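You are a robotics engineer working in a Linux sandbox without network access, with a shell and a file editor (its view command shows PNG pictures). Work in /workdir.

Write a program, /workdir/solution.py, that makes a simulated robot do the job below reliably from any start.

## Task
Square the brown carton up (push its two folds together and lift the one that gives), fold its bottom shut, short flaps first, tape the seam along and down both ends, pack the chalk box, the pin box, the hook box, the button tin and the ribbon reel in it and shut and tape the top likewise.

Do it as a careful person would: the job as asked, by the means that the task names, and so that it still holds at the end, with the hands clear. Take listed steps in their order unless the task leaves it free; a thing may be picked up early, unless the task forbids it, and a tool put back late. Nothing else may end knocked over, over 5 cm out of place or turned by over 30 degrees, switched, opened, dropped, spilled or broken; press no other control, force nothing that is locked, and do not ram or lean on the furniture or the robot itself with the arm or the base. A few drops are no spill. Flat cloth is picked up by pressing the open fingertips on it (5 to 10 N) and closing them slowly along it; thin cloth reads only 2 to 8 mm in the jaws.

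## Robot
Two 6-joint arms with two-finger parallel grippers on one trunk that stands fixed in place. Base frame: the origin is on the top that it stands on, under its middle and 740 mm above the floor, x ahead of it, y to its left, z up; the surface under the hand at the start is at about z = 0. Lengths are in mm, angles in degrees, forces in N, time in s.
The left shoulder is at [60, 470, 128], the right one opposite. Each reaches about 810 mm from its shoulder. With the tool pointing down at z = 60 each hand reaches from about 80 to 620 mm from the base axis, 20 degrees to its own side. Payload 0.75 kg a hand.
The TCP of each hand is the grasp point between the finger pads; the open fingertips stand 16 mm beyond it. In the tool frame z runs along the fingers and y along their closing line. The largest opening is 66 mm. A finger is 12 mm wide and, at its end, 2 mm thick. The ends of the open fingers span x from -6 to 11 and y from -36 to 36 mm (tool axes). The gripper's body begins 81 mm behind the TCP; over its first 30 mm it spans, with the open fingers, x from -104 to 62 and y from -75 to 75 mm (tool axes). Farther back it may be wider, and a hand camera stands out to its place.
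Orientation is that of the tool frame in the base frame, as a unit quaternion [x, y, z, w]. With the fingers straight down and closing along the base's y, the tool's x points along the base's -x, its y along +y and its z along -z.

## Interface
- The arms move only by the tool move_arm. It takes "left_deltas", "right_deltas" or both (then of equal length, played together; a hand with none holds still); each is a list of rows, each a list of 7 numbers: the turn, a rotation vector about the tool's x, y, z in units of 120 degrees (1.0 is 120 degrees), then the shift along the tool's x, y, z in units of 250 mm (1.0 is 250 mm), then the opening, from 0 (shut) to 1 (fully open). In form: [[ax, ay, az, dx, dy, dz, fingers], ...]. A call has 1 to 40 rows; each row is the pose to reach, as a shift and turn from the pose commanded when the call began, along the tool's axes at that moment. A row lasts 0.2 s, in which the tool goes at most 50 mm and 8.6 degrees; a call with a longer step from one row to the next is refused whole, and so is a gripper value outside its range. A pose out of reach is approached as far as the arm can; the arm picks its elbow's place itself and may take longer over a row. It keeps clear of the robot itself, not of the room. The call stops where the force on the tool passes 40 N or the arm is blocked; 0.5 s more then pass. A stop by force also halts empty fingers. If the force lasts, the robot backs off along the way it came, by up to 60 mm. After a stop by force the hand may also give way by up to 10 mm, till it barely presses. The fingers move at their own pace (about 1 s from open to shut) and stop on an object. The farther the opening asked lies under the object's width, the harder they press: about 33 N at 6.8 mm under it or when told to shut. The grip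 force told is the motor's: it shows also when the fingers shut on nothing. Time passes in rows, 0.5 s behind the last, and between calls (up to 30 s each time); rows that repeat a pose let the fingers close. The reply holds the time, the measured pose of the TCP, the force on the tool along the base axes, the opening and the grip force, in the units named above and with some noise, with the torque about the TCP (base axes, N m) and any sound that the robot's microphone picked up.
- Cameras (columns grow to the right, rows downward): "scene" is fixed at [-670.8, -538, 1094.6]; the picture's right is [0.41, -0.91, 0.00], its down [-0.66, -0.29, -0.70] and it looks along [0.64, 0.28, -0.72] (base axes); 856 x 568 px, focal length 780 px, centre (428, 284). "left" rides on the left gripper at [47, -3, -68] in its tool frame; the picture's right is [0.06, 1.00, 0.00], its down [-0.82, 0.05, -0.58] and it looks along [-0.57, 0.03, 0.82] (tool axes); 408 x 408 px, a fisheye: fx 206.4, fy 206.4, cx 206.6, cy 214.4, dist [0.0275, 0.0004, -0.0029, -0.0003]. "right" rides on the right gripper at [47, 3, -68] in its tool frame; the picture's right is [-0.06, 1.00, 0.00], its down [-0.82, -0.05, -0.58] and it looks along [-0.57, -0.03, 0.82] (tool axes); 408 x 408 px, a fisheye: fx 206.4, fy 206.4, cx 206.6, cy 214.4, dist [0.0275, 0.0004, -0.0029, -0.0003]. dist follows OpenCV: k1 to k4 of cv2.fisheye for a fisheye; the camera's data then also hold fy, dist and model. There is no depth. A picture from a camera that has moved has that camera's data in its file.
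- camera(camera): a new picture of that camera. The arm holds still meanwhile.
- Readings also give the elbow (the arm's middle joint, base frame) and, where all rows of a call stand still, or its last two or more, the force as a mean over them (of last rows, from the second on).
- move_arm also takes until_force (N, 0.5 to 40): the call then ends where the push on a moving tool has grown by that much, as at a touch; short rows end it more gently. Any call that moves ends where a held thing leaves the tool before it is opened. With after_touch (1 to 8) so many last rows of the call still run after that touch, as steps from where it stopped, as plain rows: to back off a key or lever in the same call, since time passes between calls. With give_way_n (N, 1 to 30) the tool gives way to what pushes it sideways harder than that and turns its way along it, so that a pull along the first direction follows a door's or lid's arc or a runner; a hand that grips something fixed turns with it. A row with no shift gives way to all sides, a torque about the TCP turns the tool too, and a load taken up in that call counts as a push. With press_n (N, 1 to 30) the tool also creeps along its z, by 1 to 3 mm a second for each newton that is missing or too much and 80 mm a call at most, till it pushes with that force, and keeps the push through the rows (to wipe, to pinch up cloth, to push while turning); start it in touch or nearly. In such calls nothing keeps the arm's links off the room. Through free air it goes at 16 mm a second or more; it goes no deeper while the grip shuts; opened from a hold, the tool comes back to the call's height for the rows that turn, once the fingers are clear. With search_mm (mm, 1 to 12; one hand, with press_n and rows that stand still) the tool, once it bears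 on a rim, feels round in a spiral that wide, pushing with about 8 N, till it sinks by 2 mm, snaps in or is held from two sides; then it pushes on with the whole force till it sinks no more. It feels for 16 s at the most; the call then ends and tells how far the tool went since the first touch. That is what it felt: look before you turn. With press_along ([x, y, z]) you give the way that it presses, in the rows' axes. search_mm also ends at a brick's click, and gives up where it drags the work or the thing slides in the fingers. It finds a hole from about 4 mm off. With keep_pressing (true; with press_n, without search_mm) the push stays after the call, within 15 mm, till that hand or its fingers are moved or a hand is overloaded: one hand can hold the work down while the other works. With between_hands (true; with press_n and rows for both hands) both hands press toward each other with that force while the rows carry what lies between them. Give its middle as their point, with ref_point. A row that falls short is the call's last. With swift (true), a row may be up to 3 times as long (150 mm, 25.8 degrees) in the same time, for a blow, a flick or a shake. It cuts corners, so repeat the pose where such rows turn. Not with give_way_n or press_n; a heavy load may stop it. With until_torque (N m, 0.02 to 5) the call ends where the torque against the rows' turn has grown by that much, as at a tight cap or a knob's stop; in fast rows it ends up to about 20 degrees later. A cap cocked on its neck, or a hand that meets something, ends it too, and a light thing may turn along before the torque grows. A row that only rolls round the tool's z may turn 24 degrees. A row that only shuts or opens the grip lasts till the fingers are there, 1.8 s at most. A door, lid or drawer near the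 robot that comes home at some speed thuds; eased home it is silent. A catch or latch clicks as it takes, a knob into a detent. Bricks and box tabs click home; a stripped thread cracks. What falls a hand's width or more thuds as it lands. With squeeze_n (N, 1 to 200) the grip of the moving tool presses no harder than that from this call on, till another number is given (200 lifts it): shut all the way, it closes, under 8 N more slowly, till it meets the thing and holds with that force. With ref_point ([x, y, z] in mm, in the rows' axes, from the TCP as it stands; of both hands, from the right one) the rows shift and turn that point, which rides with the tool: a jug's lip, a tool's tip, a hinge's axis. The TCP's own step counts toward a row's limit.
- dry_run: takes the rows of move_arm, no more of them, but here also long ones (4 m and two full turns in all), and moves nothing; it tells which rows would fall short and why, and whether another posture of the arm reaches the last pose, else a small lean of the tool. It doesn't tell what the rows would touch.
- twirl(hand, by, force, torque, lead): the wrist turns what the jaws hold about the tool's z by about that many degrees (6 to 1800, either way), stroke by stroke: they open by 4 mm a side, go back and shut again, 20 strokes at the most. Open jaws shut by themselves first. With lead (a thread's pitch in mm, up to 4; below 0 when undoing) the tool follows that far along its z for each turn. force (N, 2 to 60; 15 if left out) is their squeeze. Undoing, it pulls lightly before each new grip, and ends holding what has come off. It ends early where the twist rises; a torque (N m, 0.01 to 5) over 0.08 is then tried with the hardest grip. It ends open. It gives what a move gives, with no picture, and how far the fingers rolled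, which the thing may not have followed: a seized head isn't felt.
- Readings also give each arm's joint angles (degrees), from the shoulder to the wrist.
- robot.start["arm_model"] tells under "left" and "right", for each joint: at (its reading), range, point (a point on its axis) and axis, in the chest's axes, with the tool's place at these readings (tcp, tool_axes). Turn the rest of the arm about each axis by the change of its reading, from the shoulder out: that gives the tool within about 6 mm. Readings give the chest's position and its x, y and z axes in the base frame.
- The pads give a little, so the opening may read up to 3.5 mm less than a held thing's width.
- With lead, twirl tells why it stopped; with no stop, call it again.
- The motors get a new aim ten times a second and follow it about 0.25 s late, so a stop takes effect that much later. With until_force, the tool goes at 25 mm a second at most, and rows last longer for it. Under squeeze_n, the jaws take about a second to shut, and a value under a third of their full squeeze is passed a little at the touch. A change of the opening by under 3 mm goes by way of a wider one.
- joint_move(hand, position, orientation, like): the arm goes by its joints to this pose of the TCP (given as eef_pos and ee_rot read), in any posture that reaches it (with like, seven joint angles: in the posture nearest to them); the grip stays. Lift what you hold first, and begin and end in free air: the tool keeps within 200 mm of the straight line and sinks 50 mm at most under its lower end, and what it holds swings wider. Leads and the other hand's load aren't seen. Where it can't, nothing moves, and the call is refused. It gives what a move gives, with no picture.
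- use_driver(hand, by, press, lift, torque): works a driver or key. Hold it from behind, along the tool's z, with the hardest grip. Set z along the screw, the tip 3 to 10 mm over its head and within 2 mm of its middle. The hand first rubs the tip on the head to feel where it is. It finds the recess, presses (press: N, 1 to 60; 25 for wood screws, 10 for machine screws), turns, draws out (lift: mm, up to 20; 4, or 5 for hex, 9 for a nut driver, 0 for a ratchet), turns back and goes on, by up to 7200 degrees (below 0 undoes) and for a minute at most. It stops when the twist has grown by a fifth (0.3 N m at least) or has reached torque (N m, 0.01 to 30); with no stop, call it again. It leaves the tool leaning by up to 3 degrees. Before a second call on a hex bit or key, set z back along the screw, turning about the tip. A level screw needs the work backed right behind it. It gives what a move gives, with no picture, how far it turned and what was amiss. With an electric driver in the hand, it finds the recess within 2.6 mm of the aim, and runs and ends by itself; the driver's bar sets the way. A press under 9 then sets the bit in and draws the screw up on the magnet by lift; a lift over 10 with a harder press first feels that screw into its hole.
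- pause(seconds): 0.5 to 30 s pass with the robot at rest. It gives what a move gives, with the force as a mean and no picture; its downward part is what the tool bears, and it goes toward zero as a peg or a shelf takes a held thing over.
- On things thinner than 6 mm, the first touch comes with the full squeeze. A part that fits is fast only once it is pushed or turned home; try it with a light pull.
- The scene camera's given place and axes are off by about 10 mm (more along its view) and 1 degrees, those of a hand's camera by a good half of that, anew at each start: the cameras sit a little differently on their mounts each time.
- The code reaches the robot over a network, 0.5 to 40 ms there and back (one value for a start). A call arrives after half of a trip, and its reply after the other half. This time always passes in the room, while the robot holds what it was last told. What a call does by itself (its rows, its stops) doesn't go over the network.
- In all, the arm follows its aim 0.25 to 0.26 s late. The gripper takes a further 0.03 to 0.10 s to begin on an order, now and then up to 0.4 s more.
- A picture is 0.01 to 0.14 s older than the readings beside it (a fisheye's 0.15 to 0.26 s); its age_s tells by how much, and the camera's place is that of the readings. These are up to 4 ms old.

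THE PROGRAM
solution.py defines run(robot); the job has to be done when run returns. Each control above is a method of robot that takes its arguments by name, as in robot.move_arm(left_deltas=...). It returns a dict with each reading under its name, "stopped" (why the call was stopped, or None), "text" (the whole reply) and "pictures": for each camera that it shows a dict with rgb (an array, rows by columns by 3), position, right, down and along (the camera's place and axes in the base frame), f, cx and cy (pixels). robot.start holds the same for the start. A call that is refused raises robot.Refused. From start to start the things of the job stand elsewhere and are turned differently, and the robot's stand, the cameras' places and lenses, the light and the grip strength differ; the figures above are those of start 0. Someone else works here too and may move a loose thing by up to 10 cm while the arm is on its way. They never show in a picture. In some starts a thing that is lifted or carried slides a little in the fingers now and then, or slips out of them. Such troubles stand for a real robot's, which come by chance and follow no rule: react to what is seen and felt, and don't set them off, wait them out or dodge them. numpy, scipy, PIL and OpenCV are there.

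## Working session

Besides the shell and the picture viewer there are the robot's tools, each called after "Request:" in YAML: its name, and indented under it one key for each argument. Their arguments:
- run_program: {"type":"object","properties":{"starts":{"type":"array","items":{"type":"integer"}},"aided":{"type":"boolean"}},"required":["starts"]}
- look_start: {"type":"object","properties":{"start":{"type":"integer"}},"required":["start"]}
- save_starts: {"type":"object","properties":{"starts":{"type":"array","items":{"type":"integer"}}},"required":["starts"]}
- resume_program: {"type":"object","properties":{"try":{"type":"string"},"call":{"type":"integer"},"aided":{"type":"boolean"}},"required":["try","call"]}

Start 0 reads:
time_s: 0.0
left_eef_pos: [395.3, 470.8, 224.5]
left_ee_rot: [0.0, 1.0, -0.001, -0.008]
left_contact_force: [-0.2, -0.1, 0.1]
left_ft_torque: [-0.01, 0.0, -0.05]
left_width: 66.3
left_grip_force: 0.1
left_joint angles: [-0.2, -4.0, 0.0, 95.3, 0.1, 89.5, -0.2]
left_elbow: [96.0, 467.0, 429.8]
right_eef_pos: [299.2, -452.9, 230.5]
right_ee_rot: [0.0, 1.0, -0.002, -0.006]
right_contact_force: [-0.2, 0.3, 1.1]
right_ft_torque: [0.03, 0.03, 0.02]
right_width: 66.1
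right_grip_force: 0.1
right_joint angles: [4.2, -22.1, 0.0, 111.7, -0.2, 91.1, 4.2]
right_elbow: [2.5, -476.0, 426.6]
chest position: [0.0, 0.1, 128.0]
chest axes: [[1.0, 0.0, 0.0], [0.0, 1.0, 0.0], [0.0, 0.0, 1.0]]
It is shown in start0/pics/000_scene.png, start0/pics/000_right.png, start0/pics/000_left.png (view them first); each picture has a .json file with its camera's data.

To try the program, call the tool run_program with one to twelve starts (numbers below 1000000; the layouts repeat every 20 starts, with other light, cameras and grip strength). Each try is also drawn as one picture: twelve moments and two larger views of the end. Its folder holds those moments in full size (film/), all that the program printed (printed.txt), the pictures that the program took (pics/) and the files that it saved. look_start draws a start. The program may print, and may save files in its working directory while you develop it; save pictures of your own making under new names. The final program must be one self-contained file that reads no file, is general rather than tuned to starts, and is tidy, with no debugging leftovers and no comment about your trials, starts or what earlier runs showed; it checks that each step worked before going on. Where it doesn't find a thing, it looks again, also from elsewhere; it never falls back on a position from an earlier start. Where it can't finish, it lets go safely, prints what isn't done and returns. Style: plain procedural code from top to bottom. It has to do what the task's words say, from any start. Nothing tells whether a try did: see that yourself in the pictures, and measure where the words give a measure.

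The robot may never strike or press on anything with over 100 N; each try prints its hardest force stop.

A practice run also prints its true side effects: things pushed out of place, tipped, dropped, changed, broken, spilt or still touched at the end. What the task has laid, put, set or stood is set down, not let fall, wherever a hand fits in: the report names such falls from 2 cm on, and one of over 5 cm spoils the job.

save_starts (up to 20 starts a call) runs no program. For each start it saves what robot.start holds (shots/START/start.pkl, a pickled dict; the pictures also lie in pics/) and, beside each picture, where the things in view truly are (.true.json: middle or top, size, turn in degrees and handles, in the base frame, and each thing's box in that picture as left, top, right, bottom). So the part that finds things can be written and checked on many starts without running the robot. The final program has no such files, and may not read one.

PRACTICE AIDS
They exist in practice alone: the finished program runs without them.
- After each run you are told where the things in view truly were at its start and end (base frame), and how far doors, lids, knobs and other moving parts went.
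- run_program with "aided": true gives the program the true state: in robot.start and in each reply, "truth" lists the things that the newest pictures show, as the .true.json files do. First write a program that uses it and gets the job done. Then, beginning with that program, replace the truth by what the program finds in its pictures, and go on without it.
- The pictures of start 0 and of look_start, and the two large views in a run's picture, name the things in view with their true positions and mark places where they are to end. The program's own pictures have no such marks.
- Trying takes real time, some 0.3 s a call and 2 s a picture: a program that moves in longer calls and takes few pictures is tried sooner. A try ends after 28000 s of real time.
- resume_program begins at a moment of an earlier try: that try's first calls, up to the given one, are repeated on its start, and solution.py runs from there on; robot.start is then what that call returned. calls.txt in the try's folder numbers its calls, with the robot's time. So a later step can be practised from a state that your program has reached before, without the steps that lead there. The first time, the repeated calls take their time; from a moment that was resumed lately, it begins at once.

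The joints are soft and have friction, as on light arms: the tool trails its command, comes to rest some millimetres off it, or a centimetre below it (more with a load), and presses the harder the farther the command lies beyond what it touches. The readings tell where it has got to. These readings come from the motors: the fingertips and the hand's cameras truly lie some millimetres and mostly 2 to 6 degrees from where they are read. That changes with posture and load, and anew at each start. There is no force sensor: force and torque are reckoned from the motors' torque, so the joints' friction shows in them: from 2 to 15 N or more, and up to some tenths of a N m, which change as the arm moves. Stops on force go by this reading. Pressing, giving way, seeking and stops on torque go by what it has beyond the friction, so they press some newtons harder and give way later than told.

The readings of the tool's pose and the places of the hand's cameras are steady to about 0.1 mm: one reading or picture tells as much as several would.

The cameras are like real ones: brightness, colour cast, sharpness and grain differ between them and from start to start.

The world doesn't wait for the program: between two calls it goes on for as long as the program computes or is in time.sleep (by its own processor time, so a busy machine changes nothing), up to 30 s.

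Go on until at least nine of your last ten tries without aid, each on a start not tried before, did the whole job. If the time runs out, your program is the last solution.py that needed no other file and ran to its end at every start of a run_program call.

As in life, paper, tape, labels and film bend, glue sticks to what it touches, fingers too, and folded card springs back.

```bash
cd /workdir; ls -laR . | head -50; cat start0/pics/*.json | head -150; nproc; free -g; python3 -V
```

```text
.:
total 16
drwxr-xr-x  4 agent agent 4096 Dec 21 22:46 .
drwxr-xr-x 22 root  root  4096 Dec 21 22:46 ..
drwxr-xr-x  2 agent agent 4096 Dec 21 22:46 pics
drwxr-xr-x  3 agent agent 4096 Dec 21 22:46 start0

./pics:
total 8
drwxr-xr-x 2 agent agent 4096 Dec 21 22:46 .
drwxr-xr-x 4 agent agent 4096 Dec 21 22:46 ..

./start0:
total 12
drwxr-xr-x 3 agent agent 4096 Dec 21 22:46 .
drwxr-xr-x 4 agent agent 4096 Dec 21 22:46 ..
drwxr-xr-x 2 agent agent 4096 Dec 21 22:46 pics

./start0/pics:
total 1064
drwxr-xr-x 2 agent agent   4096 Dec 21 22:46 .
drwxr-xr-x 3 agent agent   4096 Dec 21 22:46 ..
-rw-r--r-- 1 agent agent    269 Jan  1  1970 000_left.json
-rw-r--r-- 1 agent agent 188796 Jan  1  1970 000_left.png
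-rw-r--r-- 1 agent agent    275 Jan  1  1970 000_right.json
-rw-r--r-- 1 agent agent 227308 Jan  1  1970 000_right.png
-rw-r--r-- 1 agent agent    198 Jan  1  1970 000_scene.json
-rw-r--r-- 1 agent agent 645639 Jan  1  1970 000_scene.png
{"position": [349.1, 468.9, 293.2], "right": [-0.06, 0.9982, -0.0007], "down": [0.8254, 0.05, 0.5624], "along": [0.5614, 0.0331, -0.8269], "f": 206.4, "cx": 206.6, "cy": 214.4, "fy": 206.4, "dist": [0.0275, 0.0004, -0.0029, -0.0003], "model": "fisheye", "age_s": 0.185}{"position": [253.3, -448.6, 299.9], "right": [0.0592, 0.9982, -0.0054], "down": [0.8235, -0.0457, 0.5656], "along": [0.5642, -0.0379, -0.8247], "f": 206.4, "cx": 206.6, "cy": 214.4, "fy": 206.4, "dist": [0.0275, 0.0004, -0.0029, -0.0003], "model": "fisheye", "age_s": 0.241}{"position": [-670.8, -538.0, 1094.6], "right": [0.4062, -0.9138, 0.0], "down": [-0.6556, -0.2914, -0.6966], "along": [0.6366, 0.2829, -0.7174], "f": 780.3, "cx": 428.0, "cy": 284.0, "age_s": 0.093}2
               total        used        free      shared  buff/cache   available
Mem:               3           0           3           0           0           3
Swap:              0           0           0
Python 3.13.15
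```

View /workdir/start0/pics/000_scene.png

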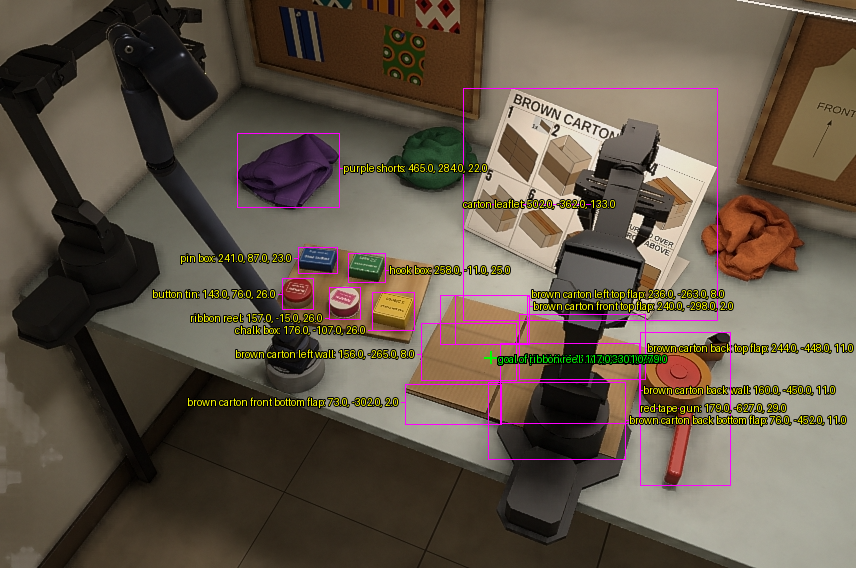

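View /workdir/start0/pics/000_right.png

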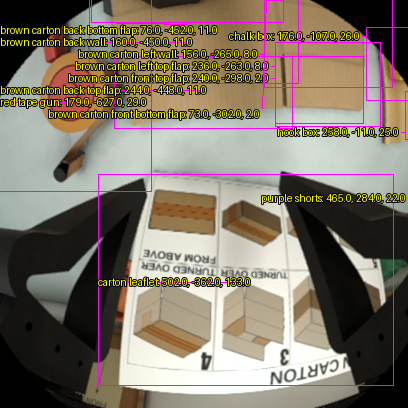

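View /workdir/start0/pics/000_left.png

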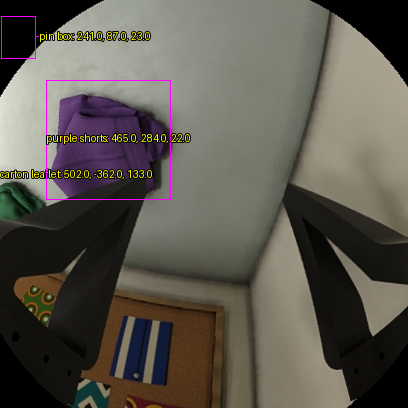

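Request:
save_starts:
  starts: [0,1,2,3,4,5,6,7,8,9,10,11,12,13,14,15,16,17,18,19]

```text
shots/0: start.pkl, pics/000_scene.true.json, pics/000_right.true.json, pics/000_left.true.json
shots/1: start.pkl, pics/000_scene.true.json, pics/000_right.true.json, pics/000_left.true.json
shots/2: start.pkl, pics/000_scene.true.json, pics/000_right.true.json, pics/000_left.true.json
shots/3: start.pkl, pics/000_scene.true.json, pics/000_right.true.json, pics/000_left.true.json
shots/4: start.pkl, pics/000_scene.true.json, pics/000_right.true.json, pics/000_left.true.json
shots/5: start.pkl, pics/000_scene.true.json, pics/000_right.true.json, pics/000_left.true.json
shots/6: start.pkl, pics/000_scene.true.json, pics/000_right.true.json, pics/000_left.true.json
shots/7: start.pkl, pics/000_scene.true.json, pics/000_right.true.json, pics/000_left.true.json
shots/8: start.pkl, pics/000_scene.true.json, pics/000_right.true.json, pics/000_left.true.json
shots/9: start.pkl, pics/000_scene.true.json, pics/000_right.true.json, pics/000_left.true.json
shots/10: start.pkl, pics/000_scene.true.json, pics/000_right.true.json, pics/000_left.true.json
shots/11: start.pkl, pics/000_scene.true.json, pics/000_right.true.json, pics/000_left.true.json
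shots/12: start.pkl, pics/000_scene.true.json, pics/000_right.true.json, pics/000_left.true.json
shots/13: start.pkl, pics/000_scene.true.json, pics/000_right.true.json, pics/000_left.true.json
shots/14: start.pkl, pics/000_scene.true.json, pics/000_right.true.json, pics/000_left.true.json
shots/15: start.pkl, pics/000_scene.true.json, pics/000_right.true.json, pics/000_left.true.json
shots/16: start.pkl, pics/000_scene.true.json, pics/000_right.true.json, pics/000_left.true.json
shots/17: start.pkl, pics/000_scene.true.json, pics/000_right.true.json, pics/000_left.true.json
shots/18: start.pkl, pics/000_scene.true.json, pics/000_right.true.json, pics/000_left.true.json
shots/19: start.pkl, pics/000_scene.true.json, pics/000_right.true.json, pics/000_left.true.json
```

Request:
look_start:
  start: 1

```text
time_s: 0.0
left_eef_pos: [396.4, 470.8, 286.0]
left_ee_rot: [0.0, 1.0, 0.0, -0.007]
left_contact_force: [0.1, 0.0, 0.2]
left_ft_torque: [-0.04, 0.02, 0.01]
left_width: 66.1
left_grip_force: 0.0
left_joint angles: [-0.1, -2.8, 0.0, 82.2, 0.0, 101.5, -0.2]
left_elbow: [104.6, 469.4, 432.2]
right_eef_pos: [294.8, -331.4, 292.0]
right_ee_rot: [-0.001, 1.0, -0.003, -0.006]
right_contact_force: [0.1, 0.8, -0.2]
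right_ft_torque: [0.01, -0.07, -0.03]
right_width: 66.3
right_grip_force: 0.0
right_joint angles: [30.6, -14.8, 0.0, 93.6, 0.0, 102.0, 30.4]
right_elbow: [43.5, -477.3, 435.5]
chest position: [-0.1, 0.1, 128.1]
chest axes: [[1.0, 0.0004, 0.0], [-0.0004, 1.0, 0.0], [0.0, 0.0, 1.0]]
pictures: runs/002_start1/pics/000_scene.png, runs/002_start1/pics/000_right.png, runs/002_start1/pics/000_left.png
```

```bash
cd /workdir; cat shots/0/pics/000_scene.true.json | python3 -m json.tool --compact | head -c 9000; echo; python3 -c "
import pickle
d=pickle.load(open('shots/0/start.pkl','rb'))
for k,v in d.items():
    if k=='pictures':
        for c,p in v.items(): print(c,{a:(b if a!='rgb' else b.shape) for a,b in p.items()})
    else: print(k,v)
"
```

```text
{"time_s":0.0,"things":[{"name":"chalk box","centre":[176.0,-107.0,26.0],"size":[62.0,55.0,28.0],"yaw":96.0,"tilt":0,"foot_top_z":[12.0,40.0],"box":[372,292,414,330]},{"name":"brown carton inside","top":[117.0,-301.0,79.0],"size":[208.0,138.0],"yaw":-89.0},{"name":"pin box","centre":[241.0,87.0,23.0],"size":[66.0,42.0,22.0],"yaw":104.0,"tilt":0,"foot_top_z":[12.0,34.0],"box":[298,247,337,273]},{"name":"hook box","centre":[258.0,-11.0,25.0],"size":[60.0,45.0,25.0],"yaw":100.0,"tilt":0,"foot_top_z":[12.0,37.0],"box":[348,253,385,282]},{"name":"button tin","centre":[143.0,76.0,26.0],"size":[56.0,56.0,28.0],"yaw":100.0,"tilt":0,"foot_top_z":[12.0,40.0],"box":[282,278,313,309]},{"name":"ribbon reel","centre":[157.0,-15.0,26.0],"size":[56.0,56.0,28.0],"yaw":90.0,"tilt":0,"foot_top_z":[12.0,40.0],"box":[329,287,360,319]},{"name":"brown carton back top flap","centre":[244.0,-448.0,11.0],"handles":[[273.0,-448.0,11.0]],"moves":"turns","axis":[-0.02,1.0,0.0],"pivot":[205.0,-449.0,11.0],"now":0.0,"shut_open":[90.0,0.0],"box":[519,314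,645,379]},{"name":"brown carton back wall","centre":[160.0,-450.0,11.0],"moves":"turns","axis":[-1.0,-0.02,0.0],"pivot":[162.0,-560.0,9.0],"now":178.0,"shut_open":[90.0,0.0],"box":[500,343,639,423]},{"name":"carton leaflet","centre":[502.0,-362.0,133.0],"size":[420.0,193.0,265.0],"yaw":-103.0,"tilt":0,"foot_top_z":[0.0,265.0],"box":[463,88,717,320]},{"name":"purple shorts","centre":[465.0,284.0,22.0],"corners":[[373.0,216.0,12.0],[572.0,217.0,3.0],[519.0,377.0,7.0],[413.0,388.0,5.0]],"top_z":69.0,"box":[237,133,339,207]},{"name":"brown carton front top flap","centre":[240.0,-298.0,2.0],"handles":[[270.0,-298.0,2.0]],"moves":"turns","axis":[0.02,-1.0,0.0],"pivot":[202.0,-299.0,2.0],"now":0.0,"shut_open":[90.0,0.0],"box":[455,295,529,344]},{"name":"red tape gun","centre":[179.0,-627.0,29.0],"size":[307.0,125.0,58.0],"yaw":2.0,"tilt":0,"foot_top_z":[0.0,58.0],"handles":[[86.0,-647.0,29.0]],"box":[640,332,730,485]},{"name":"brown carton left top flap","centre":[236.0,-263.0,8.0],"handles":[[265.0,-263.0,8.0]],"moves":"turns","axis":[-0.02,1.0,-0.03],"pivot":[197.0,-264.0,8.0],"now":0.0,"shut_open":[90.0,0.0],"box":[440,295,527,344]},{"name":"brown carton back bottom flap","centre":[76.0,-452.0,11.0],"handles":[[47.0,-488.0,11.0]],"moves":"turns","axis":[0.02,-1.0,0.0],"pivot":[114.0,-451.0,11.0],"now":0.0,"shut_open":[90.0,0.0],"box":[488,382,625,459]},{"name":"brown carton left wall","centre":[156.0,-265.0,8.0],"moves":"turns","axis":[-1.0,-0.02,0.0],"pivot":[157.0,-340.0,9.0],"now":2.0,"shut_open":[90.0,0.0],"box":[421,323,516,380]},{"name":"brown carton front bottom flap","centre":[73.0,-302.0,2.0],"handles":[[42.0,-267.0,2.0]],"moves":"turns","axis":[-0.02,1.0,0.0],"pivot":[111.0,-301.0,2.0],"now":0.0,"shut_open":[90.0,0.0],"box":[405,384,501,424]}]}

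stopped None
text time_s: 0.0
left_eef_pos: [395.3, 470.8, 224.5]
left_ee_rot: [0.0, 1.0, -0.001, -0.008]
left_contact_force: [-0.2, -0.1, 0.1]
left_ft_torque: [-0.01, 0.0, -0.05]
left_width: 66.3
left_grip_force: 0.1
left_joint angles: [-0.2, -4.0, 0.0, 95.3, 0.1, 89.5, -0.2]
left_elbow: [96.0, 467.0, 429.8]
right_eef_pos: [299.2, -452.9, 230.5]
right_ee_rot: [0.0, 1.0, -0.002, -0.006]
right_contact_force: [-0.2, 0.3, 1.1]
right_ft_torque: [0.03, 0.03, 0.02]
right_width: 66.1
right_grip_force: 0.1
right_joint angles: [4.2, -22.1, 0.0, 111.7, -0.2, 91.1, 4.2]
right_elbow: [2.5, -476.0, 426.6]
chest position: [0.0, 0.1, 128.0]
chest axes: [[1.0, 0.0, 0.0], [0.0, 1.0, 0.0], [0.0, 0.0, 1.0]]
time_s 0.0
left_eef_pos [395.3, 470.8, 224.5]
left_ee_rot [0.0, 1.0, -0.001, -0.008]
left_contact_force [-0.2, -0.1, 0.1]
left_ft_torque [-0.01, 0.0, -0.05]
left_width 66.3
left_grip_force 0.1
left_joint angles [-0.2, -4.0, 0.0, 95.3, 0.1, 89.5, -0.2]
left_elbow [96.0, 467.0, 429.8]
right_eef_pos [299.2, -452.9, 230.5]
right_ee_rot [0.0, 1.0, -0.002, -0.006]
right_contact_force [-0.2, 0.3, 1.1]
right_ft_torque [0.03, 0.03, 0.02]
right_width 66.1
right_grip_force 0.1
right_joint angles [4.2, -22.1, 0.0, 111.7, -0.2, 91.1, 4.2]
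right_elbow [2.5, -476.0, 426.6]
chest position [0.0, 0.1, 128.0]
chest axes [[1.0, 0.0, 0.0], [0.0, 1.0, 0.0], [0.0, 0.0, 1.0]]
scene {'position': array([-670.8, -538. , 1094.6]), 'right': array([ 0.4062, -0.9138,  0.    ]), 'down': array([-0.6556, -0.2914, -0.6966]), 'along': array([ 0.6366,  0.2829, -0.7174]), 'f': 780.3, 'cx': 428.0, 'cy': 284.0, 'age_s': 0.093, 'rgb': (568, 856, 3)}
right {'position': array([ 253.3, -448.6,  299.9]), 'right': array([ 0.0592,  0.9982, -0.0054]), 'down': array([ 0.8235, -0.0457,  0.5656]), 'along': array([ 0.5642, -0.0379, -0.8247]), 'f': 206.4, 'cx': 206.6, 'cy': 214.4, 'fy': 206.4, 'dist': array([ 0.0275,  0.0004, -0.0029, -0.0003]), 'model': 'fisheye', 'age_s': 0.241, 'rgb': (408, 408, 3)}
left {'position': array([349.1, 468.9, 293.2]), 'right': array([-6.000e-02,  9.982e-01, -7.000e-04]), 'down': array([0.8254, 0.05  , 0.5624]), 'along': array([ 0.5614,  0.0331, -0.8269]), 'f': 206.4, 'cx': 206.6, 'cy': 214.4, 'fy': 206.4, 'dist': array([ 0.0275,  0.0004, -0.0029, -0.0003]), 'model': 'fisheye', 'age_s': 0.185, 'rgb': (408, 408, 3)}
arm_model {'left': {'at': [-0.15, -3.96, 0.0, 95.33, 0.06, 89.54, -0.21], 'range': [[-175.0, 175.0], [-104.0, 70.0], [0.0, 0.0], [2.0, 178.0], [-175.0, 175.0], [-105.0, 126.0], [-175.0, 175.0]], 'point': [[60.0, 470.0, -48.0], [60.0, 470.0, 0.0], [60.0, 470.0, 0.0], [98.7, 470.1, 303.4], [298.6, 470.6, 298.6], [398.6, 470.9, 296.2], [396.9, 470.8, 191.5]], 'axis': [[0.0, 0.0, -1.0], [-0.0026, 1.0, 0.0], [0.0, 0.0, 0.0], [-0.0026, 1.0, 0.0], [-0.9997, -0.0026, 0.024], [-0.0027, 1.0, -0.0011], [0.0159, 0.0011, 0.9999]], 'slides': [False, False, False, False, False, False, False], 'tcp': [395.5, 470.7, 96.5], 'tool_axes': [[-0.9999, 0.0003, 0.0151], [0.0002, 1.0, -0.0011], [-0.0151, -0.0011, -0.9999]]}, 'right':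 {'at': [4.23, -22.09, 0.0, 111.73, -0.17, 91.1, 4.17], 'range': [[-175.0, 175.0], [-104.0, 70.0], [0.0, 0.0], [2.0, 178.0], [-175.0, 175.0], [-105.0, 126.0], [-175.0, 175.0]], 'point': [[60.0, -470.0, -48.0], [60.0, -470.0, 0.0], [60.0, -470.0, 0.0], [2.5, -474.2, 300.4], [202.0, -459.5, 301.7], [301.7, -452.1, 302.3], [300.4, -452.5, 197.6]], 'axis': [[0.0, 0.0, 1.0], [-0.0737, 0.9973, 0.0], [0.0, 0.0, 0.0], [-0.0737, 0.9973, 0.0], [0.9973, 0.0737, 0.0063], [-0.0737, 0.9973, -0.0029], [-0.0125, -0.0039, -0.9999]], 'slides': [False, False, False, False, False, False, False], 'tcp': [299.2, -452.9, 102.6], 'tool_axes': [[-0.9999, -0.0001, 0.0117], [-0.0001, 1.0, -0.0039], [-0.0117, -0.0039, -0.9999]]}}
```

View /workdir/runs/002_start1/pics/000_scene.png

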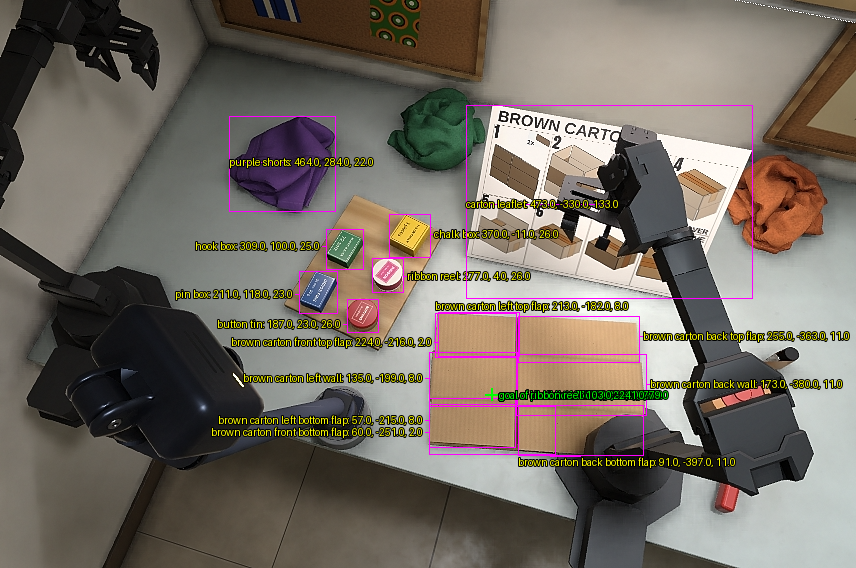

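```bash
cd /workdir; mkdir -p dev; cat > dev/mont.py <<'E'
import pickle, numpy as np, json
from PIL import Image, ImageDraw
for g in range(4):
    W=Image.new('RGB',(856*2,568*3))
    for i in range(5):
        s=g*5+i
        d=pickle.load(open(f'shots/{s}/start.pkl','rb'))
        im=Image.fromarray(d['pictures']['scene']['rgb']); ImageDraw.Draw(im).text((5,5),str(s),fill=(255,255,0))
        W.paste(im,((i%2)*856,(i//2)*568))
    W.save(f'dev/m{g}.png')
for s in range(20):
    d=pickle.load(open(f'shots/{s}/start.pkl','rb'))
    T={}
    for c in ['scene','right','left']:
        for t in json.load(open(f'shots/{s}/pics/000_{c}.true.json'))['things']: T[t['name']]=t
    print(s,'cam',d['pictures']['scene']['position'],d['pictures']['scene']['f'],'L',d['left_eef_pos'],'R',d['right_eef_pos'], d['chest position'])
    for n in ['brown carton inside','red tape gun','carton leaflet','chalk box','pin box','hook box','button tin','ribbon reel','purple shorts']:
        t=T.get(n,{})
        print('    ',n,t.get('centre',t.get('top')),t.get('size'),t.get('yaw'),t.get('handles',''))
    print('    ',[k for k in T if k not in ['brown carton inside','red tape gun','carton leaflet','chalk box','pin box','hook box','button tin','ribbon reel','purple shorts'] and 'brown' not in k])
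E
python3 dev/mont.py
```

```text
0 cam [-670.8 -538.  1094.6] 780.3 L [395.3, 470.8, 224.5] R [299.2, -452.9, 230.5] [0.0, 0.1, 128.0]
     brown carton inside [117.0, -301.0, 79.0] [208.0, 138.0] -89.0 
     red tape gun [179.0, -627.0, 29.0] [307.0, 125.0, 58.0] 2.0 [[86.0, -647.0, 29.0]]
     carton leaflet [502.0, -362.0, 133.0] [420.0, 193.0, 265.0] -103.0 
     chalk box [176.0, -107.0, 26.0] [62.0, 55.0, 28.0] 96.0 
     pin box [241.0, 87.0, 23.0] [66.0, 42.0, 22.0] 104.0 
     hook box [258.0, -11.0, 25.0] [60.0, 45.0, 25.0] 100.0 
     button tin [143.0, 76.0, 26.0] [56.0, 56.0, 28.0] 100.0 
     ribbon reel [157.0, -15.0, 26.0] [56.0, 56.0, 28.0] 90.0 
     purple shorts [465.0, 284.0, 22.0] None None 
     []
1 cam [-194.1 -221.5 1082.2] 627.8 L [396.4, 470.8, 286.0] R [294.8, -331.4, 292.0] [-0.1, 0.1, 128.1]
     brown carton inside [103.0, -241.0, 79.0] [208.0, 138.0] -78.0 
     red tape gun None None None 
     carton leaflet [473.0, -330.0, 133.0] [420.0, 193.0, 265.0] -87.0 
     chalk box [370.0, -11.0, 26.0] [62.0, 55.0, 28.0] 166.0 
     pin box [211.0, 118.0, 23.0] [66.0, 42.0, 22.0] 173.0 
     hook box [309.0, 100.0, 25.0] [60.0, 45.0, 25.0] 169.0 
     button tin [187.0, 23.0, 26.0] [56.0, 56.0, 28.0] 170.0 
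     ribbon reel [277.0, 4.0, 26.0] [56.0, 56.0, 28.0] 160.0 
     purple shorts [464.0, 284.0, 22.0] None None 
     []
2 cam [-232.6  285.4  843.8] 734.1 L [288.1, -1.7, 205.2] R [281.4, -388.1, 321.2] [0.0, -0.1, 127.9]
     brown carton inside [85.0, -275.0, 79.0] [208.0, 138.0] -107.0 
     red tape gun [167.0, -622.0, 29.0] [307.0, 125.0, 58.0] -2.0 [[73.0, -636.0, 29.0]]
     carton leaflet [460.0, -323.0, 133.0] [420.0, 193.0, 265.0] -90.0 
     chalk box [293.0, 206.0, 26.0] [62.0, 55.0, 28.0] -94.0 
     pin box [195.0, 26.0, 23.0] [66.0, 42.0, 22.0] -87.0 
     hook box [195.0, 126.0, 25.0] [60.0, 45.0, 25.0] -91.0 
     button tin [293.0, 20.0, 26.0] [56.0, 56.0, 28.0] -90.0 
     ribbon reel [295.0, 112.0, 26.0] [56.0, 56.0, 28.0] -100.0 
     purple shorts None None None 
     ['trimmings board']
3 cam [-452.8 -622.   756.2] 780.3 L [395.6, 469.4, 203.4] R [309.9, -464.8, 317.8] [-0.0, 0.1, 128.0]
     brown carton inside [78.0, -288.0, 79.0] [208.0, 138.0] -83.0 
     red tape gun [144.0, -651.0, 29.0] [307.0, 125.0, 58.0] 13.0 [[57.0, -689.0, 29.0]]
     carton leaflet [456.0, -359.0, 133.0] [420.0, 193.0, 265.0] -93.0 
     chalk box [256.0, 81.0, 26.0] [62.0, 55.0, 28.0] -102.0 
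     pin box [133.0, -83.0, 23.0] [66.0, 42.0, 22.0] -95.0 
     hook box [148.0, 16.0, 25.0] [60.0, 45.0, 25.0] -99.0 
     button tin [229.0, -103.0, 26.0] [56.0, 56.0, 28.0] -98.0 
     ribbon reel [245.0, -12.0, 26.0] [56.0, 56.0, 28.0] -108.0 
     purple shorts [464.0, 284.0, 22.0] None None 
     []
4 cam [-218.1  317.9  814.6] 780.3 L [288.4, -13.8, 204.5] R [289.3, -351.4, 255.2] [0.1, -0.1, 128.1]
     brown carton inside [149.0, -316.0, 79.0] [208.0, 138.0] -82.0 
     red tape gun None None None 
     carton leaflet [482.0, -365.0, 133.0] [420.0, 193.0, 265.0] -86.0 
     chalk box [166.0, 21.0, 26.0] [62.0, 55.0, 28.0] 76.0 
     pin box [294.0, 182.0, 23.0] [66.0, 42.0, 22.0] 84.0 
     hook box [277.0, 83.0, 25.0] [60.0, 45.0, 25.0] 80.0 
     button tin [198.0, 204.0, 26.0] [56.0, 56.0, 28.0] 80.0 
     ribbon reel [181.0, 114.0, 26.0] [56.0, 56.0, 28.0] 70.0 
     purple shorts None None None 
     ['trimmings board']
5 cam [-246.8 -502.1  982.8] 634.0 L [396.3, 470.2, 252.1] R [285.8, -439.1, 257.2] [-0.2, -0.1, 127.9]
     brown carton inside [83.0, -274.0, 79.0] [208.0, 138.0] -66.0 
     red tape gun [170.0, -683.0, 29.0] [307.0, 125.0, 58.0] -18.0 [[76.0, -671.0, 29.0]]
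     carton leaflet [475.0, -335.0, 133.0] [420.0, 193.0, 265.0] -94.0 
     chalk box [364.0, -40.0, 26.0] [62.0, 55.0, 28.0] 179.0 
     pin box [180.0, 50.0, 23.0] [66.0, 42.0, 22.0] -174.0 
     hook box [280.0, 54.0, 25.0] [60.0, 45.0, 25.0] -178.0 
     button tin [178.0, -48.0, 26.0] [56.0, 56.0, 28.0] -178.0 
     ribbon reel [270.0, -46.0, 26.0] [56.0, 56.0, 28.0] 172.0 
     purple shorts [465.0, 284.0, 22.0] None None 
     []
6 cam [-276.6 -555.9  955.5] 567.7 L [396.0, 470.8, 225.7] R [350.0, -447.7, 231.5] [0.2, -0.0, 128.1]
     brown carton inside [48.0, -261.0, 79.0] [208.0, 138.0] -104.0 
     red tape gun [121.0, -634.0, 29.0] [307.0, 125.0, 58.0] -14.0 [[26.0, -628.0, 29.0]]
     carton leaflet [417.0, -362.0, 133.0] [420.0, 193.0, 265.0] -90.0 
     chalk box [122.0, -69.0, 26.0] [62.0, 55.0, 28.0] 81.0 
     pin box [236.0, 101.0, 23.0] [66.0, 42.0, 22.0] 88.0 
     hook box [227.0, 1.0, 25.0] [60.0, 45.0, 25.0] 84.0 
     button tin [139.0, 116.0, 26.0] [56.0, 56.0, 28.0] 85.0 
     ribbon reel [128.0, 25.0, 26.0] [56.0, 56.0, 28.0] 75.0 
     purple shorts [415.0, 334.0, 22.0] None None 
     ['orange t-shirt']
7 cam [-462.3  362.7 1091.7] 780.3 L [288.7, -10.3, 205.7] R [359.9, -396.9, 293.0] [-0.1, -0.1, 128.0]
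     brown carton inside [31.0, -212.0, 79.0] [208.0, 138.0] -111.0 
     red tape gun None None None 
     carton leaflet [402.0, -312.0, 133.0] [420.0, 193.0, 265.0] -85.0 
     chalk box [256.0, 164.0, 26.0] [62.0, 55.0, 28.0] -105.0 
     pin box [125.0, 6.0, 23.0] [66.0, 42.0, 22.0] -98.0 
     hook box [144.0, 104.0, 25.0] [60.0, 45.0, 25.0] -102.0 
     button tin [220.0, -18.0, 26.0] [56.0, 56.0, 28.0] -101.0 
     ribbon reel [240.0, 72.0, 26.0] [56.0, 56.0, 28.0] -111.0 
     purple shorts None None None 
     ['trimmings board', 'green t-shirt']
8 cam [-474.3 -456.6  688.6] 691.2 L [288.4, 0.6, 205.0] R [323.0, -265.9, 300.1] [-0.2, -0.2, 128.0]
     brown carton inside [83.0, -236.0, 79.0] [208.0, 138.0] -78.0 
     red tape gun None None None 
     carton leaflet [477.0, -279.0, 133.0] [420.0, 193.0, 265.0] -109.0 
     chalk box [219.0, 229.0, 26.0] [62.0, 55.0, 28.0] -90.0 
     pin box [134.0, 42.0, 23.0] [66.0, 42.0, 22.0] -83.0 
     hook box [127.0, 142.0, 25.0] [60.0, 45.0, 25.0] -87.0 
     button tin [232.0, 43.0, 26.0] [56.0, 56.0, 28.0] -86.0 
     ribbon reel [228.0, 135.0, 26.0] [56.0, 56.0, 28.0] -96.0 
     purple shorts None None None 
     ['trimmings board', 'green t-shirt']
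9 cam [-415.6  472.5 1182.8] 780.3 L [349.4, 48.3, 206.4] R [344.2, -285.4, 290.2] [-0.1, 0.0, 127.9]
     brown carton inside [99.0, -287.0, 79.0] [208.0, 138.0] -84.0 
     red tape gun None None None 
     carton leaflet [420.0, -295.0, 133.0] [420.0, 193.0, 265.0] -90.0 
     chalk box [246.0, 290.0, 26.0] [62.0, 55.0, 28.0] -115.0 
     pin box [89.0, 158.0, 23.0] [66.0, 42.0, 22.0] -108.0 
     hook box [126.0, 251.0, 25.0] [60.0, 45.0, 25.0] -112.0 
     button tin [178.0, 117.0, 26.0] [56.0, 56.0, 28.0] -111.0 
     ribbon reel [214.0, 202.0, 26.0] [56.0, 56.0, 28.0] -121.0 
     purple shorts [415.0, 334.0, 22.0] None None 
     ['green t-shirt', 'trimmings board']
10 cam [-357.3  364.8  962.5] 715.8 L [395.1, 470.1, 203.2] R [281.5, -369.4, 336.6] [-0.1, 0.0, 128.0]
     brown carton inside [167.0, -312.0, 79.0] [208.0, 138.0] -112.0 
     red tape gun None None None 
     carton leaflet [475.0, -375.0, 133.0] [420.0, 193.0, 265.0] -85.0 
     chalk box [300.0, -51.0, 26.0] [62.0, 55.0, 28.0] 168.0 
     pin box [137.0, 73.0, 23.0] [66.0, 42.0, 22.0] 175.0 
     hook box [235.0, 58.0, 25.0] [60.0, 45.0, 25.0] 171.0 
     button tin [116.0, -23.0, 26.0] [56.0, 56.0, 28.0] 171.0 
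     ribbon reel [206.0, -39.0, 26.0] [56.0, 56.0, 28.0] 161.0 
     purple shorts [464.0, 284.0, 22.0] None None 
     []
11 cam [-139.9  384.9  861.8] 648.9 L [351.1, 28.8, 205.8] R [344.7, -294.3, 242.7] [0.0, -0.1, 128.0]
     brown carton inside [99.0, -251.0, 79.0] [208.0, 138.0] -92.0 
     red tape gun None None None 
     carton leaflet [470.0, -345.0, 133.0] [420.0, 193.0, 265.0] -90.0 
     chalk box [188.0, 60.0, 26.0] [62.0, 55.0, 28.0] 87.0 
     pin box [282.0, 242.0, 23.0] [66.0, 42.0, 22.0] 95.0 
     hook box [284.0, 142.0, 25.0] [60.0, 45.0, 25.0] 91.0 
     button tin [184.0, 246.0, 26.0] [56.0, 56.0, 28.0] 91.0 
     ribbon reel [184.0, 154.0, 26.0] [56.0, 56.0, 28.0] 81.0 
     purple shorts [465.0, 284.0, 22.0] None None 
     ['trimmings board', 'green t-shirt']
12 cam [-262.6  354.6  816.5] 780.3 L [288.1, 8.9, 205.4] R [316.4, -351.9, 253.3] [-0.1, 0.0, 127.9]
     brown carton inside [96.0, -221.0, 79.0] [208.0, 138.0] -98.0 
     red tape gun None None None 
     carton leaflet [484.0, -352.0, 133.0] [420.0, 193.0, 265.0] -79.0 
     chalk box [272.0, 204.0, 26.0] [62.0, 55.0, 28.0] -102.0 
     pin box [150.0, 39.0, 23.0] [66.0, 42.0, 22.0] -95.0 
     hook box [164.0, 138.0, 25.0] [60.0, 45.0, 25.0] -99.0 
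     button tin [246.0, 20.0, 26.0] [56.0, 56.0, 28.0] -98.0 
     ribbon reel [261.0, 110.0, 26.0] [56.0, 56.0, 28.0] -108.0 
     purple shorts None None None 
     ['trimmings board']
13 cam [-634.7  324.2  882. ] 780.3 L [288.3, -0.6, 204.5] R [267.9, -399.5, 336.3] [0.1, -0.2, 127.9]
     brown carton inside [147.0, -279.0, 79.0] [208.0, 138.0] -106.0 
     red tape gun None None None 
     carton leaflet [507.0, -350.0, 133.0] [420.0, 193.0, 265.0] -72.0 
     chalk box [320.0, -1.0, 26.0] [62.0, 55.0, 28.0] -176.0 
     pin box [129.0, 73.0, 23.0] [66.0, 42.0, 22.0] -169.0 
     hook box [228.0, 86.0, 25.0] [60.0, 45.0, 25.0] -173.0 
     button tin [136.0, -25.0, 26.0] [56.0, 56.0, 28.0] -173.0 
     ribbon reel [227.0, -15.0, 26.0] [56.0, 56.0, 28.0] 177.0 
     purple shorts None None None 
     ['trimmings board']
14 cam [-93.6 288.8 779.3] 639.8 L [288.1, -9.1, 204.5] R [313.3, -421.7, 337.0] [0.0, 0.0, 128.0]
     brown carton inside [111.0, -287.0, 79.0] [208.0, 138.0] -82.0 
     red tape gun None None None 
     carton leaflet [458.0, -360.0, 133.0] [420.0, 193.0, 265.0] -95.0 
     chalk box [163.0, 37.0, 26.0] [62.0, 55.0, 28.0] 12.0 
     pin box [362.0, -9.0, 23.0] [66.0, 42.0, 22.0] 19.0 
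     hook box [266.0, -36.0, 25.0] [60.0, 45.0, 25.0] 15.0 
     button tin [342.0, 87.0, 26.0] [56.0, 56.0, 28.0] 16.0 
     ribbon reel [252.0, 64.0, 26.0] [56.0, 56.0, 28.0] 6.0 
     purple shorts [464.0, 284.0, 22.0] None None 
     ['trimmings board', 'green t-shirt']
15 cam [-268.4 -785.  1226. ] 780.3 L [394.8, 469.5, 203.2] R [311.9, -342.2, 321.7] [-0.2, 0.1, 128.1]
     brown carton inside [22.0, -232.0, 79.0] [208.0, 138.0] -99.0 
     red tape gun [131.0, -652.0, 29.0] [307.0, 125.0, 58.0] 21.0 [[49.0, -701.0, 29.0]]
     carton leaflet [436.0, -271.0, 133.0] [420.0, 193.0, 265.0] -81.0 
     chalk box [115.0, -52.0, 26.0] [62.0, 55.0, 28.0] 87.0 
     pin box [212.0, 129.0, 23.0] [66.0, 42.0, 22.0] 94.0 
     hook box [212.0, 29.0, 25.0] [60.0, 45.0, 25.0] 90.0 
     button tin [114.0, 134.0, 26.0] [56.0, 56.0, 28.0] 90.0 
     ribbon reel [112.0, 42.0, 26.0] [56.0, 56.0, 28.0] 80.0 
     purple shorts [414.0, 334.0, 22.0] None None 
     ['thread stand base']
16 cam [ -40.4 -920.   631. ] 634.4 L [287.7, -13.0, 206.0] R [317.2, -357.1, 247.3] [0.2, 0.0, 128.2]
     brown carton inside [224.0, -319.0, 79.0] [208.0, 138.0] -138.0 
     red tape gun None None None 
     carton leaflet [506.0, -325.0, 133.0] [420.0, 193.0, 265.0] -89.0 
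     chalk box [324.0, 156.0, 26.0] [62.0, 55.0, 28.0] -86.0 
     pin box [250.0, -36.0, 23.0] [66.0, 42.0, 22.0] -79.0 
     hook box [237.0, 63.0, 25.0] [60.0, 45.0, 25.0] -83.0 
     button tin [348.0, -29.0, 26.0] [56.0, 56.0, 28.0] -82.0 
     ribbon reel [338.0, 63.0, 26.0] [56.0, 56.0, 28.0] -92.0 
     purple shorts None None None 
     ['trimmings board']
17 cam [-115.9  335.8  729.4] 731.7 L [288.2, -8.4, 205.1] R [384.4, -403.2, 291.6] [-0.1, -0.1, 128.0]
     brown carton inside [90.0, -268.0, 79.0] [208.0, 138.0] -71.0 
     red tape gun [180.0, -632.0, 29.0] [307.0, 125.0, 58.0] 7.0 [[89.0, -660.0, 29.0]]
     carton leaflet [498.0, -362.0, 133.0] [420.0, 193.0, 265.0] -87.0 
     chalk box [397.0, -26.0, 26.0] [62.0, 55.0, 28.0] -174.0 
     pin box [203.0, 40.0, 23.0] [66.0, 42.0, 22.0] -167.0 
     hook box [301.0, 57.0, 25.0] [60.0, 45.0, 25.0] -171.0 
     button tin [214.0, -57.0, 26.0] [56.0, 56.0, 28.0] -170.0 
     ribbon reel [305.0, -44.0, 26.0] [56.0, 56.0, 28.0] 180.0 
     purple shorts [465.0, 284.0, 22.0] None None 
     ['trimmings board']
18 cam [-53.6 281.8 833.6] 601.9 L [346.6, 64.2, 227.6] R [393.2, -372.5, 269.7] [-0.1, -0.0, 128.1]
     brown carton inside [148.0, -169.0, 79.0] [208.0, 138.0] -107.0 
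     red tape gun None None None 
     carton leaflet [502.0, -334.0, 133.0] [420.0, 193.0, 265.0] -93.0 
     chalk box [356.0, 6.0, 26.0] [62.0, 55.0, 28.0] 175.0 
     pin box [178.0, 109.0, 23.0] [66.0, 42.0, 22.0] -178.0 
     hook box [278.0, 107.0, 25.0] [60.0, 45.0, 25.0] 178.0 
     button tin [170.0, 12.0, 26.0] [56.0, 56.0, 28.0] 178.0 
     ribbon reel [262.0, 7.0, 26.0] [56.0, 56.0, 28.0] 168.0 
     purple shorts [465.0, 284.0, 22.0] None None 
     ['trimmings board', 'green t-shirt']
19 cam [-269.8 -495.8  848.8] 751.9 L [287.2, -0.9, 205.2] R [329.3, -363.8, 242.8] [-0.1, -0.2, 127.9]
     brown carton inside [64.0, -299.0, 79.0] [208.0, 138.0] -91.0 
     red tape gun None None None 
     carton leaflet [495.0, -329.0, 133.0] [420.0, 193.0, 265.0] -99.0 
     chalk box [184.0, -30.0, 26.0] [62.0, 55.0, 28.0] 94.0 
     pin box [257.0, 161.0, 23.0] [66.0, 42.0, 22.0] 101.0 
     hook box [271.0, 62.0, 25.0] [60.0, 45.0, 25.0] 97.0 
     button tin [160.0, 154.0, 26.0] [56.0, 56.0, 28.0] 98.0 
     ribbon reel [170.0, 63.0, 26.0] [56.0, 56.0, 28.0] 88.0 
     purple shorts [465.0, 284.0, 22.0] None None 
     ['trimmings board', 'green t-shirt']
```

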